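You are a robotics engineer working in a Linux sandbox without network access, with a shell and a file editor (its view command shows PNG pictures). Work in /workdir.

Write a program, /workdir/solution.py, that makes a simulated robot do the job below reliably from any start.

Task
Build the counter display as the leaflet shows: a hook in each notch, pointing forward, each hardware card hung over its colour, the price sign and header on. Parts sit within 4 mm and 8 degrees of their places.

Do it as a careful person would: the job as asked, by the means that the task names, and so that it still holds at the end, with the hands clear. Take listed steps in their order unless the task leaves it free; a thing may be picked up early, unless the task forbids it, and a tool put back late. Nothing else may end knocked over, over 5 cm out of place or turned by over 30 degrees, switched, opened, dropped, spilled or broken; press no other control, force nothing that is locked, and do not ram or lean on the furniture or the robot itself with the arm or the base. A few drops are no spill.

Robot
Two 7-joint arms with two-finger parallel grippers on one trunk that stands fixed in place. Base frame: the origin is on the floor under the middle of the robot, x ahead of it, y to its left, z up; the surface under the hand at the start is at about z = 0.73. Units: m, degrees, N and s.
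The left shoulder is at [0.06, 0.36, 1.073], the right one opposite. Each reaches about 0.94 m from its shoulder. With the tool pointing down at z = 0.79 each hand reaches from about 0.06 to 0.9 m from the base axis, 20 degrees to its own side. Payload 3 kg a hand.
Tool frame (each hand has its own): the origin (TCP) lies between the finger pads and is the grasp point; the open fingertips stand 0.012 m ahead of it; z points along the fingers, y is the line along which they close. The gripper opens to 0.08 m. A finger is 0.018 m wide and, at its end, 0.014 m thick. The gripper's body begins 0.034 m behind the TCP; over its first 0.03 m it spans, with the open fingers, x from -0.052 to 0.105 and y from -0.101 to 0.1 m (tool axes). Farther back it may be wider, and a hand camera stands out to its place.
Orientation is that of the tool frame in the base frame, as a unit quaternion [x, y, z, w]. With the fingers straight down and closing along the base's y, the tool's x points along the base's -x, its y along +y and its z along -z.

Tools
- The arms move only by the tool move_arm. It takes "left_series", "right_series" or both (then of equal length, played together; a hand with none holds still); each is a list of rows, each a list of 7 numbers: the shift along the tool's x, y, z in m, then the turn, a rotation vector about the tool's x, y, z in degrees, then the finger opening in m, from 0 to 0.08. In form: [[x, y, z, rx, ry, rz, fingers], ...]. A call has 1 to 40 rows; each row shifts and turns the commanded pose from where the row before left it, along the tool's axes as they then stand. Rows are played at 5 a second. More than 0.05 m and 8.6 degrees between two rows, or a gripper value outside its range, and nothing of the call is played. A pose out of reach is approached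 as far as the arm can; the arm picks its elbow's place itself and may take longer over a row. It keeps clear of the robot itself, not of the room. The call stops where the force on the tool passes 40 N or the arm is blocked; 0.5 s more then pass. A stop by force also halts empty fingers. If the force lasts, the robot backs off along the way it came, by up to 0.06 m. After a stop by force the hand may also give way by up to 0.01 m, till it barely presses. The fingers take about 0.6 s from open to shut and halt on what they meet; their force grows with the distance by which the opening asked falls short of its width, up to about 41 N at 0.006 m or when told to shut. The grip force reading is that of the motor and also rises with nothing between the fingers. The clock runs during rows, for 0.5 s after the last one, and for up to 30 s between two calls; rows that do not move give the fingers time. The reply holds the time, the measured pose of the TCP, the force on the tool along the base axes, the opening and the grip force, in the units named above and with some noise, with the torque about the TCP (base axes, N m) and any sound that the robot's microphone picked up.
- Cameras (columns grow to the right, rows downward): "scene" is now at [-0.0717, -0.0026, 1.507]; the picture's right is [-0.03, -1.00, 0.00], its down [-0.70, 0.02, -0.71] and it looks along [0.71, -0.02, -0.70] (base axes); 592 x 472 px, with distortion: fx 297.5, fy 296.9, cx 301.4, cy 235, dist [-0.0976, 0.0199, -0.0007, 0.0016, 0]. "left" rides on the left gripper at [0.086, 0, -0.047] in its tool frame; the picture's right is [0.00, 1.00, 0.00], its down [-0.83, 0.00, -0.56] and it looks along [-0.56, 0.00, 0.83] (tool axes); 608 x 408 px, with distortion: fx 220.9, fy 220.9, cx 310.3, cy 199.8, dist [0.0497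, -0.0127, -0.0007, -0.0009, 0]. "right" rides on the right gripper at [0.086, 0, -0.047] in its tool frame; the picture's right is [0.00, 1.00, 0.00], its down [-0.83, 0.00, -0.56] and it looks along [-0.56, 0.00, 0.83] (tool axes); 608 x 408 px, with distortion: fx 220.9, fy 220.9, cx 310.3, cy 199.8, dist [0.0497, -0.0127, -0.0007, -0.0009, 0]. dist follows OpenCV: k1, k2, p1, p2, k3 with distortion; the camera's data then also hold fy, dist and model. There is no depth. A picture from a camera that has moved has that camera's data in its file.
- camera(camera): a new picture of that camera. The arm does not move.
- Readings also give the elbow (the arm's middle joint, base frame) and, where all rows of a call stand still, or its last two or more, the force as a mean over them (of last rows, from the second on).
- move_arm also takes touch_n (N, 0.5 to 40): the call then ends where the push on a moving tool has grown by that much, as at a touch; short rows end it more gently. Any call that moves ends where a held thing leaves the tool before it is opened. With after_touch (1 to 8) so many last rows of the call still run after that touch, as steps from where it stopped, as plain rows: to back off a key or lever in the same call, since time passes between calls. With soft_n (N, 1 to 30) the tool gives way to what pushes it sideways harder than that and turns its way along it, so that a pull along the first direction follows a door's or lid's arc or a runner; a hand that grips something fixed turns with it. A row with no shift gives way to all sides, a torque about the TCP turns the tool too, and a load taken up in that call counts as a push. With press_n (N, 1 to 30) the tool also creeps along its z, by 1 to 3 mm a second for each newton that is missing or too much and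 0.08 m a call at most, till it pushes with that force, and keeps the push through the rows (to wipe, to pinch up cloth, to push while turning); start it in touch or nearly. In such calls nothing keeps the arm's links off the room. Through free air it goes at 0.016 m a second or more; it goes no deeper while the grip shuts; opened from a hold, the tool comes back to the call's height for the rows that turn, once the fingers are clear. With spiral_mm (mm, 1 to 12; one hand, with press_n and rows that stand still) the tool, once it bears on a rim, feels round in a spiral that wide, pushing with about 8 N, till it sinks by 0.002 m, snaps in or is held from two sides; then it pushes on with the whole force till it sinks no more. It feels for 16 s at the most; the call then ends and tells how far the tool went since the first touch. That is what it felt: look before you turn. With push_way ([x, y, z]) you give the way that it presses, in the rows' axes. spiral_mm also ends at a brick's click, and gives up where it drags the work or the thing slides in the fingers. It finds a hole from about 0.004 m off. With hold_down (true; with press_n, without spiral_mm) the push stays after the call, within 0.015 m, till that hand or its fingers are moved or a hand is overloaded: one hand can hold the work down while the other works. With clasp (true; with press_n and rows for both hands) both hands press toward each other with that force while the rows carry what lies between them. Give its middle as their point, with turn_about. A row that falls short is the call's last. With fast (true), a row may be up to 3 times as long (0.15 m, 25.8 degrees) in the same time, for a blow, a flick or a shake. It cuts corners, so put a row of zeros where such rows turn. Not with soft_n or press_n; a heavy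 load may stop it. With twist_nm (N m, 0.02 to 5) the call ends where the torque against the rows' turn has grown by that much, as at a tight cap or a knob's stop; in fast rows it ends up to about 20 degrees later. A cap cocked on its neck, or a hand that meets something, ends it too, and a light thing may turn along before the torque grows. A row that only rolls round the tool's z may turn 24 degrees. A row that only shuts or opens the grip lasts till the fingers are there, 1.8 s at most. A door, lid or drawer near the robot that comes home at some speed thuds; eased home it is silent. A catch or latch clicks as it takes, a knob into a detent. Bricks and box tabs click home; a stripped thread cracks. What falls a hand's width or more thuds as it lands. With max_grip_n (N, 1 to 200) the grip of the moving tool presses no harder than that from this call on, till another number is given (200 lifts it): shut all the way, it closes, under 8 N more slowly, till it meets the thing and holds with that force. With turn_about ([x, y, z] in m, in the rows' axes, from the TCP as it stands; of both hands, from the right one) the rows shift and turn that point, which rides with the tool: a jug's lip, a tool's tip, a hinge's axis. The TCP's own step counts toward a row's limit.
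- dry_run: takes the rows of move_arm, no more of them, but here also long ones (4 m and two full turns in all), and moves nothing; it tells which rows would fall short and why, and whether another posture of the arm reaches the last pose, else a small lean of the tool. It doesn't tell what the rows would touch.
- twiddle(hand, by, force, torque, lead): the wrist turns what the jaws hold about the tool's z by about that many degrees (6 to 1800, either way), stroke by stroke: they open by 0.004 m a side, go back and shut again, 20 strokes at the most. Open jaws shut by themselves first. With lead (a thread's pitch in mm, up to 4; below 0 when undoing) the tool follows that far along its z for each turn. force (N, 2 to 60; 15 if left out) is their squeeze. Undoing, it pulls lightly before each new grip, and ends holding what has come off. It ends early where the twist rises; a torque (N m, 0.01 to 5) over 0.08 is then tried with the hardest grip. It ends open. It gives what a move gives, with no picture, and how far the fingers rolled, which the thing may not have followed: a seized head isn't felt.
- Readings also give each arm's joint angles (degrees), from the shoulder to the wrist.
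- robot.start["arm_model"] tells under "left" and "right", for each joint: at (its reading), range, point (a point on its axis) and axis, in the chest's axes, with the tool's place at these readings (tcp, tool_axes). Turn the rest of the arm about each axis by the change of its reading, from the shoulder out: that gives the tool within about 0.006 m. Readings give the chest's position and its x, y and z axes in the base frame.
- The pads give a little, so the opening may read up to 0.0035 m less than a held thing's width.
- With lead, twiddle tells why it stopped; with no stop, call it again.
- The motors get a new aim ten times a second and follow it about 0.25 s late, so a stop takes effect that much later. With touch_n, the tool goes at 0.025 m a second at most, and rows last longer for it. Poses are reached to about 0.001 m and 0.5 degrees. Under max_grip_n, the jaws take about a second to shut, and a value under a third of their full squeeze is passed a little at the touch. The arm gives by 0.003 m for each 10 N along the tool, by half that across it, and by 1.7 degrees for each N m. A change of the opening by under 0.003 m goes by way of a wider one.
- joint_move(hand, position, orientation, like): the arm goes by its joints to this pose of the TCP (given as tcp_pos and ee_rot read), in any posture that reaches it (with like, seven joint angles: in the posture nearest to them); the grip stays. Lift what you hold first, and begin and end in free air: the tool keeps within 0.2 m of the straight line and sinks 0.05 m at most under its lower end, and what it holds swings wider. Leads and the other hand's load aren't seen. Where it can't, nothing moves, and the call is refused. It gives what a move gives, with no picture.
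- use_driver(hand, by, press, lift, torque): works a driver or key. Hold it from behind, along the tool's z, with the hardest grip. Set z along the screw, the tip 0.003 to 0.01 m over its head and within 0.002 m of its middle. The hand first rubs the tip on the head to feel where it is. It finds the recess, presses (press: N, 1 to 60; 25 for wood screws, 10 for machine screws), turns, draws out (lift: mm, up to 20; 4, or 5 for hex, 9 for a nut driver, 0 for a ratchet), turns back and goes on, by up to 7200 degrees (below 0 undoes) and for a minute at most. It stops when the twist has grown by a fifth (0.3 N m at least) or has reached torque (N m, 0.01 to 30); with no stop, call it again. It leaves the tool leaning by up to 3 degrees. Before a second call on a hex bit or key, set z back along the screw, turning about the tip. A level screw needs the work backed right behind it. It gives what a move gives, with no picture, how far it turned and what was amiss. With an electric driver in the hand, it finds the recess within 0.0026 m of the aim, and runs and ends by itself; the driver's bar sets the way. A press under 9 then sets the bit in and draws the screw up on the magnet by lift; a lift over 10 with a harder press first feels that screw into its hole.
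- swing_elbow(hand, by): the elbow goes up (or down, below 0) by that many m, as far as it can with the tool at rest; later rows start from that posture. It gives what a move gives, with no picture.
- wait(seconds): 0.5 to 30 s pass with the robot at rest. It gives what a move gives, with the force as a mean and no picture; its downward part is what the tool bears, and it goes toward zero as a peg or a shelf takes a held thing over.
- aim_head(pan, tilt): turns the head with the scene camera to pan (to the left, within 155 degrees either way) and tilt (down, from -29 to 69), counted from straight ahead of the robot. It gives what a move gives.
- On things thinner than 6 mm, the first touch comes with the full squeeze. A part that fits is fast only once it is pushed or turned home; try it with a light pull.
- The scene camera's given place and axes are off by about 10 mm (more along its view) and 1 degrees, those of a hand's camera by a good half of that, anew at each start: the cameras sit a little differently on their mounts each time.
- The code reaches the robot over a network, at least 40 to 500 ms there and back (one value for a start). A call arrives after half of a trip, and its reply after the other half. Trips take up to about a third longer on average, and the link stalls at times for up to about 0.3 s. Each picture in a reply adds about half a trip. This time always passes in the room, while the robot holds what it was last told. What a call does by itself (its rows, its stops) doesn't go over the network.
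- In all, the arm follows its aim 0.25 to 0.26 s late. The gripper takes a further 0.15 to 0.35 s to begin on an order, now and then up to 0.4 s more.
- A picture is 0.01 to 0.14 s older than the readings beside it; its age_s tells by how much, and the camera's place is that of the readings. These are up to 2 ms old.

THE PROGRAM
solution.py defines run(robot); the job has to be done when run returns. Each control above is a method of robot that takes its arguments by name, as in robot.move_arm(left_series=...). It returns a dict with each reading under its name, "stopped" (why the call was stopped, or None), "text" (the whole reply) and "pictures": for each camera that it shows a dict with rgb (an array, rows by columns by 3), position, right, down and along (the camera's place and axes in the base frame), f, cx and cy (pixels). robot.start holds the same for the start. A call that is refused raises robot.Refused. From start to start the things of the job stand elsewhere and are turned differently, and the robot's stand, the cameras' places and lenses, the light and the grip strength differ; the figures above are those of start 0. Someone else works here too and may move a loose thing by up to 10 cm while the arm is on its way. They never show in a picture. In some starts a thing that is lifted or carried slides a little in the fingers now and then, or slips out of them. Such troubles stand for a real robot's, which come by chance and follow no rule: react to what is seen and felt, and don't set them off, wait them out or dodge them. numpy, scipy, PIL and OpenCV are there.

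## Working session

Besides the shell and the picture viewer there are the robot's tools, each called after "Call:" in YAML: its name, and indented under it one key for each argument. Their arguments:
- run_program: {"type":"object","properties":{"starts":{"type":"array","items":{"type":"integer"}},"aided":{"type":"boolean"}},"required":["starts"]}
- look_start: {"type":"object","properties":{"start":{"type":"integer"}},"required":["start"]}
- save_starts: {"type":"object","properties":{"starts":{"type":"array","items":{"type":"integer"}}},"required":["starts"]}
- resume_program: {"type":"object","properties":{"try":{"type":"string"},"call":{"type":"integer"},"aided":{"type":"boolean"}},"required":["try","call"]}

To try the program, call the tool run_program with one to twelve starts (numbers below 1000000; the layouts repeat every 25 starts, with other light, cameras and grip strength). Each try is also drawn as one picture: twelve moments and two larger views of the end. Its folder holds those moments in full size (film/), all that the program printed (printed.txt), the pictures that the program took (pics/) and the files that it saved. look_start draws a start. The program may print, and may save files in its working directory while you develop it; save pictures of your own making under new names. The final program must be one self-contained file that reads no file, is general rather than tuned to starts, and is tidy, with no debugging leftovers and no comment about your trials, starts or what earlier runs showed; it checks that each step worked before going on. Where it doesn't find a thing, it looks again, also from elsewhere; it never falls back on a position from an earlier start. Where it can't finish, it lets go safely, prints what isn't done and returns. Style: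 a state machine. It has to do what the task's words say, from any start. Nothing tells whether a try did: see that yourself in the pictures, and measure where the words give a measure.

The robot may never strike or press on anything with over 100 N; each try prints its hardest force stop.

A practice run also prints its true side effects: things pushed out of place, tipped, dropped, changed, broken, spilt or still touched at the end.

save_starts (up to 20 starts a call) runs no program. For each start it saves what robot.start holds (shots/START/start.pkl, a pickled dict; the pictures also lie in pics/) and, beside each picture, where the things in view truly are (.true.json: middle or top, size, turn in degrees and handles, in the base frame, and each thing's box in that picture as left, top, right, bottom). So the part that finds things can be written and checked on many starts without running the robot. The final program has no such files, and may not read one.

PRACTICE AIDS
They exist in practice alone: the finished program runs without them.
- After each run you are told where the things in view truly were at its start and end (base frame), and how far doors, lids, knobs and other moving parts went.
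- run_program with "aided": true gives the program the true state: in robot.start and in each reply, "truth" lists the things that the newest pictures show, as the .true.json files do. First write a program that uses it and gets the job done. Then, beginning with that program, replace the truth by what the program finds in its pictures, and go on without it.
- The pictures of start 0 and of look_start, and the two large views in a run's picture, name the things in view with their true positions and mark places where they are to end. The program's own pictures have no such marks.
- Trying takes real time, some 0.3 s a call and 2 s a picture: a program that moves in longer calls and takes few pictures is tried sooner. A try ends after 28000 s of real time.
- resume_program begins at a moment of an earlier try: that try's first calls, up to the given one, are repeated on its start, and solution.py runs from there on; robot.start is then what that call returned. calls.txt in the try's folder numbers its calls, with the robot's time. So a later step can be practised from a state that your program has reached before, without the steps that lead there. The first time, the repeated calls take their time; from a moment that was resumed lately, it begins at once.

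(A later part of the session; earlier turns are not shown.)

View /workdir/v/a.png

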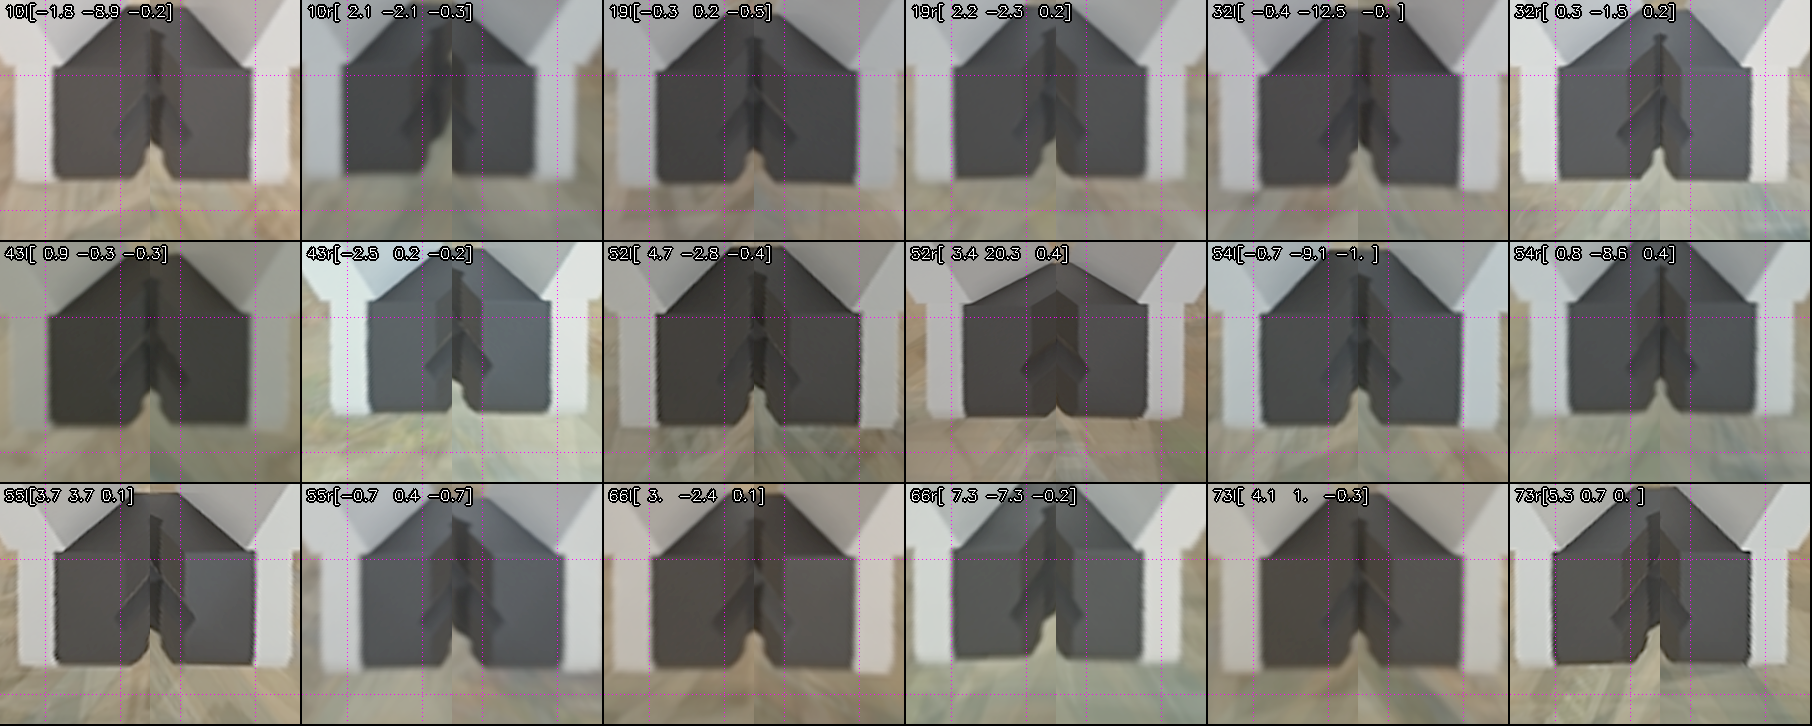

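```bash
cd /workdir && ls && wc -l src/*.py
```

```text
build.py
dev
mon.py
pics
runs
shots
solution.py
src
start0
tr.py
tr2.py
up.py
v
   113 src/a_geom.py
   109 src/b_kin.py
   180 src/c_shape.py
   199 src/d_kit.py
   257 src/e_view.py
   176 src/f_world.py
   349 src/f_z_find.py
   240 src/g_arm.py
   377 src/h_plan.py
   267 src/i_eyes.py
   282 src/j_build.py
  2549 total
```

```bash
cd /workdir && cat src/a_geom.py src/c_shape.py src/d_kit.py
```

```text
import copy
import enum
import functools
import itertools

import cv2
import numpy as np
from scipy.optimize import least_squares
from scipy.sparse.csgraph import dijkstra
from scipy.spatial import ConvexHull
from scipy.spatial.transform import Rotation

X, Y, Z = np.eye(3)


# ---------------------------------------------------------------- rigid motions

def unit(v):
    v = np.asarray(v, float)
    return v / np.maximum(np.linalg.norm(v, axis=-1, keepdims=True), 1e-12)


def pose(position=(0, 0, 0), rotation=None):
    T = np.eye(4)
    T[:3, 3] = position
    if rotation is not None:
        T[:3, :3] = rotation
    return T


def shift(x=0.0, y=0.0, z=0.0):
    return pose((x, y, z))


def turn(axis, degrees):
    return pose(rotation=Rotation.from_rotvec(unit(axis) * np.radians(degrees)).as_matrix())


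def twist(v):
    """Pose from a shift and a rotation vector, or a stack of them."""
    T = np.tile(np.eye(4), v.shape[:-1] + (1, 1))
    T[..., :3, :3], T[..., :3, 3] = Rotation.from_rotvec(v[..., 3:]).as_matrix(), v[..., :3]
    return T


def spread_of(shifts, turns):
    """Sizes of a twist, from mm and degrees."""
    return np.r_[np.ones(3) * shifts / 1000, np.radians(np.ones(3) * turns)]


def untwist(T):
    return np.r_[T[:3, 3], Rotation.from_matrix(T[:3, :3]).as_rotvec()]


def inv(T):
    out = np.zeros_like(T)
    out[..., :3, :3] = np.swapaxes(T[..., :3, :3], -1, -2)
    out[..., :3, 3] = -np.einsum("...ij,...j->...i", out[..., :3, :3], T[..., :3, 3])
    out[..., 3, 3] = 1
    return out


def apply(T, points):
    return np.asarray(points) @ T[:3, :3].T + T[:3, 3]


def moved(T, offset):
    """The pose shifted along the base axes."""
    out = T.copy()
    out[..., :3, 3] += offset
    return out


def gap(A, B):
    """Distance (m) and angle (degrees) between two poses."""
    cosine = (np.trace(A[:3, :3].T @ B[:3, :3]) - 1) / 2
    return float(np.linalg.norm(A[:3, 3] - B[:3, 3])), float(np.degrees(np.arccos(np.clip(cosine, -1, 1))))


def within(miss, distance, degrees):
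    return miss[0] <= distance and miss[1] <= degrees


def between(A, B, share):
    rotation = Rotation.from_matrix(A[:3, :3].T @ B[:3, :3]).as_rotvec()
    return pose(A[:3, 3] + share * (B[:3, 3] - A[:3, 3]),
                A[:3, :3] @ Rotation.from_rotvec(rotation * share).as_matrix())


def angle(a, b):
    return float(np.degrees(np.arccos(np.clip(unit(a) @ unit(b), -1, 1))))


def frame(position, z, x):
    """Pose with the given z axis whose x axis is as near as possible to x."""
    z = unit(z)
    x = unit(np.asarray(x, float) - z * (z @ x))
    return pose(position, np.column_stack([x, np.cross(z, x), z]))


def cross(a, b):
    return np.stack([a[..., 1] * b[..., 2] - a[..., 2] * b[..., 1],
                     a[..., 2] * b[..., 0] - a[..., 0] * b[..., 2],
                     a[..., 0] * b[..., 1] - a[..., 1] * b[..., 0]], -1)


def rotation_vectors(R):
    """Rotation vectors of a stack of rotation matrices."""
    v = 0.5 * np.stack([R[:, 2, 1] - R[:, 1, 2], R[:, 0, 2] - R[:, 2, 0], R[:, 1, 0] - R[:, 0, 1]], -1)
    sine = np.linalg.norm(v, axis=1)
    cosine = (np.trace(R, axis1=1, axis2=2) - 1) / 2
    return v * (np.arctan2(sine, cosine) / np.maximum(sine, 1e-9))[:, None]


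# ---------------------------------------------------------------- solids

Paint = enum.IntEnum("Paint", "ANY BOARD TABLE TEAL ORANGE BROWN WHITE BLACK STEEL RED YELLOW BLUE GREEN DIGITS ROBOT",
                     start=0)


def box(x, y, z):
    """Middle and half size (m) of a box given by its extents in mm; one number means plus and minus."""
    spans = np.array([(-s, s) if np.isscalar(s) else sorted(s) for s in (x, y, z)]) / 1000
    return spans.mean(1), (spans[:, 1] - spans[:, 0]) / 2


def tube(x, y, outer, inner, z):
    """The four walls of an upright rectangular tube; half sizes in mm."""
    (ox, oy), (ix, iy) = outer, inner
    return [box((x + s * ix, x + s * ox), (y - oy, y + oy), z) for s in (-1, 1)] + \
           [box((x - ox, x + ox), (y + s * iy, y + s * oy), z) for s in (-1, 1)]


def along(a, b, spacing):
    count = max(1, round(np.linalg.norm(b - a) / spacing))
    return a + (b - a) * (np.arange(count)[:, None] + 0.5) / count


def separation(A, a, B, b):
    """Gap within each pair of boxes (poses and half sizes) along its best separating axis."""
    R = A[:, :3, :3].transpose(0, 2, 1) @ B[:, :3, :3]
    t = np.einsum("nij,ni->nj", A[:, :3, :3], B[:, :3, 3] - A[:, :3, 3])
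    S = np.abs(R)
    faces_a = np.abs(t) - a - np.einsum("nij,nj->ni", S, b)
    faces_b = np.abs(np.einsum("nij,ni->nj", R, t)) - b - np.einsum("nij,ni->nj", S, a)
    i, j = [1, 2, 0], [2, 0, 1]
    edges = (np.abs(t[:, j, None] * R[:, i] - t[:, i, None] * R[:, j])
             - a[:, i, None] * S[:, j] - a[:, j, None] * S[:, i]
             - b[:, None, i] * S[:, :, j] - b[:, None, j] * S[:, :, i])
    sine = np.sqrt(np.maximum(1 - R ** 2, 1e-9))
    edges = np.where(sine > 0.05, edges / sine, -1).reshape(-1, 9)
    return np.hstack([faces_a, faces_b, edges]).max(1)


class Boxes:
    """A set of boxes, for distances and lines of sight."""

    def __init__(self, poses=(), halves=(), paints=Paint.ANY):
        self.poses = np.array(poses, float).reshape(-1, 4, 4)
        self.halves = np.array(halves, float).reshape(-1, 3)
        self.paints = np.zeros(len(self.halves), int) + paints

    def __add__(self, other):
        return Boxes(np.concatenate([self.poses, other.poses]), np.concatenate([self.halves, other.halves]),
                     np.concatenate([self.paints, other.paints]))

    def __len__(self):
        return len(self.halves)

    def only(self, which):
        return Boxes(self.poses[which], self.halves[which], self.paints[which])

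    def grown(self, by):
        return Boxes(self.poses, self.halves + by, self.paints)

    def carried(self, T):
        return Boxes(T @ self.poses, self.halves, self.paints)

    def corners(self):
        signs = np.array(list(itertools.product((-1, 1), repeat=3)))
        return (signs * self.halves[:, None]) @ self.poses[:, :3, :3].transpose(0, 2, 1) + self.poses[:, None, :3, 3]

    def gaps(self, poses, other, most):
        """Least gap to the other boxes when these are carried to each of the poses, capped at `most`."""
        least = np.full(len(poses), float(most))
        if not len(poses) or not len(self) or not len(other):
            return least
        mine = (poses[:, None] @ self.poses).reshape(-1, 4, 4)
        halves = np.tile(self.halves, (len(poses), 1))
        extent = np.einsum("nij,nj->ni", np.abs(mine[:, :3, :3]), halves) + most
        low, high = mine[:, :3, 3] - extent, mine[:, :3, 3] + extent
        corners = other.corners()
        their_low, their_high = corners.min(1), corners.max(1)
        near = np.flatnonzero(((their_low < high.max(0)) & (their_high > low.min(0))).all(1))
        close = np.ones((len(mine), len(near)), bool)
        for k in range(3):
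            close &= (low[:, k, None] < their_high[near, k]) & (high[:, k, None] > their_low[near, k])
        n, m = np.nonzero(close)
        np.minimum.at(least, n // len(self), separation(mine[n], halves[n], other.poses[near[m]], other.halves[near[m]]))
        return least

    def local(self, points):
        """Each point in the frame of each box: (points, boxes, 3)."""
        R = self.poses[:, :3, :3]
        flat = points @ R.transpose(1, 0, 2).reshape(3, -1)
        return flat.reshape(len(points), -1, 3) - np.einsum("bi,bij->bj", self.poses[:, :3, 3], R)

    def distances(self, points):
        """Signed distance of each point from each box."""
        d = np.abs(self.local(points)) - self.halves
        out = np.maximum(d, 0)
        deepest = np.maximum(np.maximum(d[..., 0], d[..., 1]), d[..., 2])
        return np.sqrt(np.einsum("pbi,pbi->pb", out, out)) + np.minimum(deepest, 0)

    def distance(self, points):
        if not len(self) or not len(points):
            return np.ones(len(points))
        return np.concatenate([self.distances(some).min(1) for some in np.array_split(points, 1 + len(points) * len(self) // 100000)])

    def hide(self, points, eye):
        """Which points lie behind a box as seen from the eye."""
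        if not len(self) or not len(points):
            return np.zeros(len(points), bool)
        start = self.local(points)
        way = self.local(eye[None]) - start
        way[np.abs(way) < 1e-9] = 1e-9
        a, b = (-self.halves - start) / way, (self.halves - start) / way
        enter, leave = np.minimum(a, b).max(2), np.maximum(a, b).min(2)
        return ((enter < leave) & (leave > 0) & (enter < 1)).any(1)


def boxes_of(*boxes, paint=Paint.ANY):
    return Boxes([pose(middle) for middle, _ in boxes], [half for _, half in boxes], paint)


def painted(groups):
    return sum((boxes_of(*boxes, paint=paint) for paint, boxes in groups.items()), Boxes())


class Shape:
    """A rigid thing made of painted boxes, steel rods and clear boxes, with prints and lines on it.

    It holds points on its edges (with their tangents) and on its skin (with their normals and paints)."""

    def __init__(self, bodies, prints=(), lines=(), rods=(), clear=(), spacing=0.003):
        self.opaque, prints = painted(bodies), painted(dict(prints))
        rods = [(np.array(a) / 1000, np.array(b) / 1000, r / 1000) for a, b, r in rods]
        bars = Boxes([frame((a + b) / 2, b - a, Y) for a, b, _ in rods],
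                     [(r, r, np.linalg.norm(b - a) / 2) for a, b, r in rods], Paint.STEEL)
        self.solid = self.opaque + bars + boxes_of(*clear)
        self.shown = self.opaque + bars + prints
        edges = [self.box_edges(T[:3, 3], half, spacing) for T, half in zip(self.opaque.poses, self.opaque.halves)]
        edges = np.concatenate(edges)
        edges = [edges[np.unique(np.round(edges / 1e-4), axis=0, return_index=True)[1]]]
        rims = [(a, b, side * r) for a, b, r in rods for side in (-1, 1)]
        for a, b, r in [(np.array(a) / 1000, np.array(b) / 1000, 0) for a, b in lines] + rims:
            points = along(a, b, spacing)
            edges.append(np.c_[points, np.tile(unit(b - a), (len(points), 1)), np.full(len(points), r)])
        edges = np.concatenate(edges)
        self.points, self.tangents, self.radii = edges[:, :3], edges[:, 3:6], edges[:, 6]
        self.spacing = spacing
        self.skin, self.normals, self.paints, self.area = self.scatter(3000)
        corners = self.solid.corners().reshape(-1, 3)
        self.corners = corners[ConvexHull(corners).vertices]
        self.low, self.high = self.corners.min(0), self.corners.max(0)
        self.middle = (self.low + self.high) / 2

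    def box_edges(self, middle, half, spacing):
        """Points on those edges of one box that are also edges of the whole."""
        found = []
        for k in range(3):
            t, u, v = np.roll(np.eye(3), -k, 0)
            for su, sv in itertools.product((-1, 1), repeat=2):
                corner = middle + half * (su * u + sv * v)
                points = along(corner - half * t, corner + half * t, spacing)
                filled = sum(self.opaque.distance(points + 5e-5 * (a * u + b * v)) < 1e-9
                             for a, b in itertools.product((-1, 1), repeat=2))
                points = points[filled % 2 == 1]
                found.append(np.c_[points, np.tile(t, (len(points), 1)), np.zeros(len(points))])
        return np.concatenate(found)

    def scatter(self, count):
        """Points strewn over the outer faces, with their normals and paints, and the area that each stands for."""
        random = np.random.default_rng(0)
        halves = self.shown.halves
        areas = 8 * halves.prod(1, keepdims=True) / halves
        which, axis = np.divmod(random.choice(areas.size, count, p=areas.ravel() / areas.sum()), 3)
        normals = np.eye(3)[axis] * random.choice((-1, 1), (count, 1))
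        points = np.where(normals == 0, random.uniform(-1, 1, (count, 3)), normals) * halves[which]
        R, middles = self.shown.poses[which, :3, :3], self.shown.poses[which, :3, 3]
        points, normals = np.einsum("nij,nj->ni", R, points) + middles, np.einsum("nij,nj->ni", R, normals)
        outer = self.shown.distance(points + 5e-5 * normals) > 0
        return points[outer], normals[outer], self.shown.paints[which][outer], areas.sum() / count


# ---------------------------------------------------------------- the hand and the kit (sizes in mm)

FINGER_SPARE, GRAZE = 0.004, 3e-4
STANDOFF = 0.06
PAD = np.array([(x, 0, z) for x in np.linspace(-8, 8, 13) for z in np.linspace(-5, 11, 13)]) / 1000
HAND_BODY = boxes_of(box(19, 101, (-50, -35)), box(24, 103, (-105, -46)), box((-53, -20), 20, (-80, -36)),
                     box((76, 114), 17, (-84, -42)), box((20, 95), 10, (-108, -70)), box(44, 100, (-150, -104)),
                     paint=Paint.ROBOT)


def finger_boxes(opening):
    steps = (((0, 14.6), (-6, 12.5)), ((5, 20), (-14, -1)), ((9, 26), (-26, -11)), ((10, 27), (-42, -20)))
    return boxes_of(*[box(9 + (z[1] < -5), side * (500 * opening + np.array(y)), z) for side in (-1, 1) for y, z in steps],
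                    paint=Paint.ROBOT)


def hand_boxes(opening, sweep=0.0, margin=0.0):
    """Fingers, palm and wrist in the tool frame, drawn back by `sweep`; `margin` pads all but the fingers."""
    hand = finger_boxes(opening) + HAND_BODY.grown(margin)
    return Boxes(moved(hand.poses, -Z * sweep / 2), hand.halves + Z * sweep / 2, hand.paints)


class Grips:
    """Ways to hold a part, one row for each.

    poses, widths: the tool in the part's frame and the width held, with the fingers shut
    takes, spans: the same for the open fingers, before the part has turned into line with them
    points: where the part is pinched; merits: how well
    firm: whether it is held well enough to be fitted in its place
    margins: the room that is asked for round the body of the hand
    """

    def __init__(self, **columns):
        vars(self).update(columns)

    def __len__(self):
        return len(self.widths)

    def __add__(self, other):
        return Grips(**{name: np.concatenate([column, vars(other)[name]]) for name, column in vars(self).items()})

    def only(self, which):
        return Grips(**{name: column[which] for name, column in vars(self).items()})

    def but(self, **columns):
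        return Grips(**{**vars(self), **columns})

    def taking(self):
        return self.but(poses=self.takes, widths=self.spans)

    def turned(self, axes, degrees):
        """The turns about these axes through the points at which the part is pinched."""
        about = np.radians(degrees) * np.broadcast_to(axes, self.points.shape)
        return twist(np.c_[self.points, about]) @ twist(np.c_[-self.points, 0 * about])

    def gaps(self, T, obstacles, most, sweep=STANDOFF):
        """Room that the open hand has on its way to or from each grip on a part at T."""
        room = np.zeros(len(self))
        for width, margin in set(zip(self.widths, self.margins)):
            these = (self.widths == width) & (self.margins == margin)
            hand = hand_boxes(min(width + 2 * FINGER_SPARE, 0.08), sweep, margin)
            room[these] = hand.gaps(T @ self.poses[these], obstacles, most)
        return room


class Kind:
    """A kind of part.

    holds: (point, closing axis, width, merit) of the places where the fingers may take it
    twins: the motions that leave it looking the same
    stable, shaky: those of its axes that may point up; it is set aside only with a stable one up
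    rockers: the axes about which it may be set down a little tipped, as it rocks back by itself
    """

    def __init__(self, name, shape, holds, twins, stable, shaky, rockers=()):
        self.name, self.shape, self.holds = name, shape, holds
        self.twins = [np.eye(4)] + twins
        self.rests = np.array([self.resting(up) for up in (*stable, *shaky)])
        ups = sorted({tuple(np.round(twin[:3, :3] @ up)) for up in stable for twin in self.twins})
        self.stable = [self.resting(np.array(up)) for up in ups]
        self.tipped = [(self.resting(np.array(up)), self.resting(np.array(up), turn(axis, degrees)))
                       for up in ups for axis in rockers for degrees in (-18, 18)]

    def resting(self, up, tip=np.eye(4)):
        """Its pose on a level surface, with its middle over the origin."""
        T = inv(pose(self.shape.middle) @ tip @ frame(0, up, np.eye(3)[np.abs(up).argmin()]))
        return moved(T, -Z * apply(T, self.shape.corners)[:, 2].min())

    def pinch(self, poses, width):
        """For each tool pose in the part's frame: how well the pads hold it, whether at all, and whether firmly."""
        touched = np.einsum("nij,pj->npi", poses[:, :3, :3], PAD + Y * (width / 2 - 0.001)) + poses[:, None, :3, 3]
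        touched = (self.shape.solid.distance(touched.reshape(-1, 3)) < 0).reshape(len(poses), -1)
        count = touched.sum(1)
        centre = touched @ PAD / np.maximum(count, 1)[:, None]
        spread = np.sqrt(np.maximum(touched @ (PAD ** 2).sum(1) / np.maximum(count, 1) - (centre ** 2).sum(1), 0))
        bite = np.where(touched, 0.012 - PAD[:, 2], 0).max(1)
        return (spread / 0.006 + np.minimum(bite, 0.012) / 0.012, count >= 3,
                (count >= 4) & (spread > 0.002) & (bite > 0.003))

    def grips(self):
        found = []
        for point, axis, width, merit in self.holds:
            point, width = np.array(point) / 1000, width / 1000
            facing = frame(point, np.roll(axis, 1), np.roll(axis, 2))
            poses = np.array([facing @ turn(Y, degrees) @ shift(z=depth) for degrees in range(0, 360, 15)
                              for depth in np.arange(-20.8, 2, 1.2) / 1000])
            merits, held, firm = self.pinch(poses, width)
            free = held & (hand_boxes(width + 0.001, 0, 0.004).gaps(poses, self.shape.solid, 0.001) > GRAZE)
            found += [(poses[k] @ turn(Z, roll), width, merit + merits[k], point, firm[k] and merit > -1)
                      for k in np.flatnonzero(free) for roll in (0, 180)]
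        poses, widths, merits, points, firm = map(np.array, zip(*found))
        grips = Grips(poses=poses, widths=widths, takes=poses, spans=widths, merits=merits, points=points, firm=firm,
                      margins=np.full(len(poses), 0.004))
        return grips.only(grips.gaps(np.eye(4), self.shape.solid, 0.001) > GRAZE)


def polygon(corners):
    return list(zip(corners, np.roll(corners, 1, 0)))


def card_shape(colour):
    turns = np.radians(np.arange(0, 360, 30))
    lines = []
    for x in (-1.15, 1.15):
        lines += polygon(np.c_[np.full(len(turns), x), 5.3 * np.cos(turns), HOLE_Z + 5.3 * np.sin(turns)])
        lines += [((x, -23, z), (x, 23, z)) for z in (14, 23)]
    return Shape({colour: [box(1, 23, 46)]},
                 {Paint.TEAL: [box(1.1, 23, (14, 23))],
                  Paint.ANY: [box(1.1, 4.5, (HOLE_Z - 4.5, HOLE_Z + 4.5)), box(1.1, 11, (-30, 6))]},
                 lines, clear=[box(7, 15.5, (-34.2, 10.2))])


HALF_TURN = [turn(Z, 180)]
POST_Y = (-150, 150)
NOTCH_Y = (-102, -34, 34, 102)
PATCHES = {Paint.RED: 102, Paint.YELLOW: 34, Paint.BLUE: -34, Paint.GREEN: -102}
PATCH_X, PLINTH_TOP, SOCKET_X, SLOT_X = 55, 16, 85, 23
SHOULDER, BAR_HEIGHT, HOLE_Z = 150, 20, 32

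POST = Kind("post", Shape({Paint.BROWN: [box(9, 9, (0, SHOULDER)), box(6, 6, (SHOULDER, 187)), box(4.7, 4.7, (187, 190))]}),
            [((0, 0, z), axis, 18, -abs(z - 95) / 300) for z in (25, 70, 100, 130) for axis in (X, Y)]
            + [((0, 0, 172), axis, 12, -0.4) for axis in (X, Y)],
            [turn(Z, degrees) for degrees in (90, 180, 270)], [X], [Z])

PRICE = Kind("price sign", Shape({Paint.WHITE: [box(2, 35, (0, 42))]},
                                 {Paint.ANY: [box(2.1, 28, (29, 37))], Paint.DIGITS: [box(2.1, 17, (8, 26))]}),
             [((0, y, 32), X, 4, -abs(y) / 100) for y in (-20, 0, 20)] + [((0, 0, z), Y, 70, -0.3) for z in (18, 31)],
             HALF_TURN, [], [Z, X, Y])

CROSSBAR = Kind("crossbar", Shape({Paint.WHITE: [box(7, 138, (0, BAR_HEIGHT))]
                                   + [wall for y in POST_Y for wall in tube(0, y, (12, 12), (6.5, 6.5), (0, BAR_HEIGHT))]
                                   + [box(7, (y + s * 10, y + s * 13), (BAR_HEIGHT, 24)) for y in NOTCH_Y for s in (-1, 1)]}),
                [((0, y, 11), X, 14, -abs(y) / 250) for y in (-118, -68, -34, 0, 34, 68, 118)]
                + [((0, y, 11), X, 24, -0.8) for y in POST_Y]
                + [((0, y, 10), Z, 20, -0.2 - abs(y) / 250) for y in (-68, 0, 68)],
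                HALF_TURN, [Z, X], [-Z])

HEADER = Kind("header", Shape({Paint.TEAL: [box(3, 138, (17, 66))],
                               Paint.ORANGE: [box(12, (y - 12, y + 12), (0, 30)) for y in POST_Y]}),
              [((0, y, 54), X, 6, -abs(y) / 250) for y in (-110, -70, -35, 0, 35, 70, 110)]
              + [((0, y, 41.5), Z, 49, -0.2 - abs(y) / 250) for y in (-70, 0, 70)],
              HALF_TURN, [Z], [X])

HOOK = Kind("hook", Shape({Paint.BLACK: [box(10.5, 8, (21, 24)), box((7.6, 10.5), 8, (0, 21)), box((-10.5, -7.6), 8, (0, 21))]},
                          rods=[((-10.5, 0, 3.3), (-59, 0, 3.3), 1.6), ((-59, 0, 3.3), (-68, 0, 8.8), 1.6)],
                          spacing=0.002),
            [((0, 0, 17), Y, 16, 0), ((0, 0, 15), X, 21, 0)] + [((x, 0, 12), Z, 24, -1.5) for x in (-8, 8)]
            + [((x, 0, 3.3), axis, 3.2, -2) for x in (-26, -45) for axis in (Y, Z)],
            [], [Z, Y, -Y], [-Z], [X])

CARD = Kind("card", card_shape(Paint.ANY),
            [((0, 0, z), Y, 46, 0) for z in (-34, -14, 6)] + [((0, 0, 32), Y, 46, -1)] + [((x, 0, -12), Y, 31, 0) for x in (-4, 4)]
            + [((x, y, -12), Z, 44.4, -0.1) for x in (-4, 4) for y in (-8, 8)],
            HALF_TURN, [X], [Z, -Z, Y], [Y, Z])

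PLINTH = Shape({Paint.TEAL: [box((7.5, 116.5), 169.5, (0, PLINTH_TOP))],
                Paint.ORANGE: [wall for y in POST_Y for wall in tube(SOCKET_X, y, (14.3, 14.3), (11.3, 11.3), (PLINTH_TOP, 52))]
                + tube(SLOT_X, 0, (6.6, 40), (2.8, 36.5), (PLINTH_TOP, 24.6))},
               {colour: [box((PATCH_X - 11, PATCH_X + 11), (y - 21, y + 21), (PLINTH_TOP, PLINTH_TOP + 1))]
                for colour, y in PATCHES.items()},
               [line for y in PATCHES.values() for line in polygon([(PATCH_X + 11 * a, y + 21 * b, PLINTH_TOP + 1.01)
                                                                    for a, b in ((-1, -1), (1, -1), (1, 1), (-1, 1))])],
               spacing=0.004)

BOARD = Shape({Paint.BOARD: [box(170, 440, (-10, 0))]}, {Paint.WHITE: [box((-165, -150), (320, 431), (0, 0.1))]}, spacing=0.01)
HOLDERS = boxes_of(*[wall for y in (240, 320) for wall in tube(100, y, (17.7, 17.7), (11, 11), (0, 22.4))],
                   *[box((x - 5.5, x + 5.5), (y - 29, y + 29), (0, 10.5)) for x in (-12, 84) for y in (-255, -345)],
                   *tube(-100, -300, (6, 41), (3, 37), (0, 10.3)),
                   *[box((-85, -35), (y - 5, y + 5), (0, 8)) for y in (-68, 68)], paint=Paint.BROWN)
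TABLE = boxes_of(box((-210, 550), 600, (-60, -10)), paint=Paint.TABLE)
STAND = [box((3, 45), 210, (25, 220)), box((45, 100), 210, (55, 140))]
LEAFLET = Shape({Paint.WHITE: [box((0, 3), 210, (0, 297))]}, {Paint.WHITE: STAND}, clear=STAND, spacing=0.01)
LEAFLET_LEAN = 30
TABLE_HEIGHT, TOLERANCE = 0.73, (0.004, 8)
UNSEEN_TABLE = boxes_of(box((450, 1400), 900, (0, 950)), box((900, 1400), 900, (0, 1010)))
UNSEEN_THINGS = boxes_of(box((-110, 190), 400, (0, 195)), box(200, 470, (0, 80)), box((230, 450), 430, (0, 270)))
```

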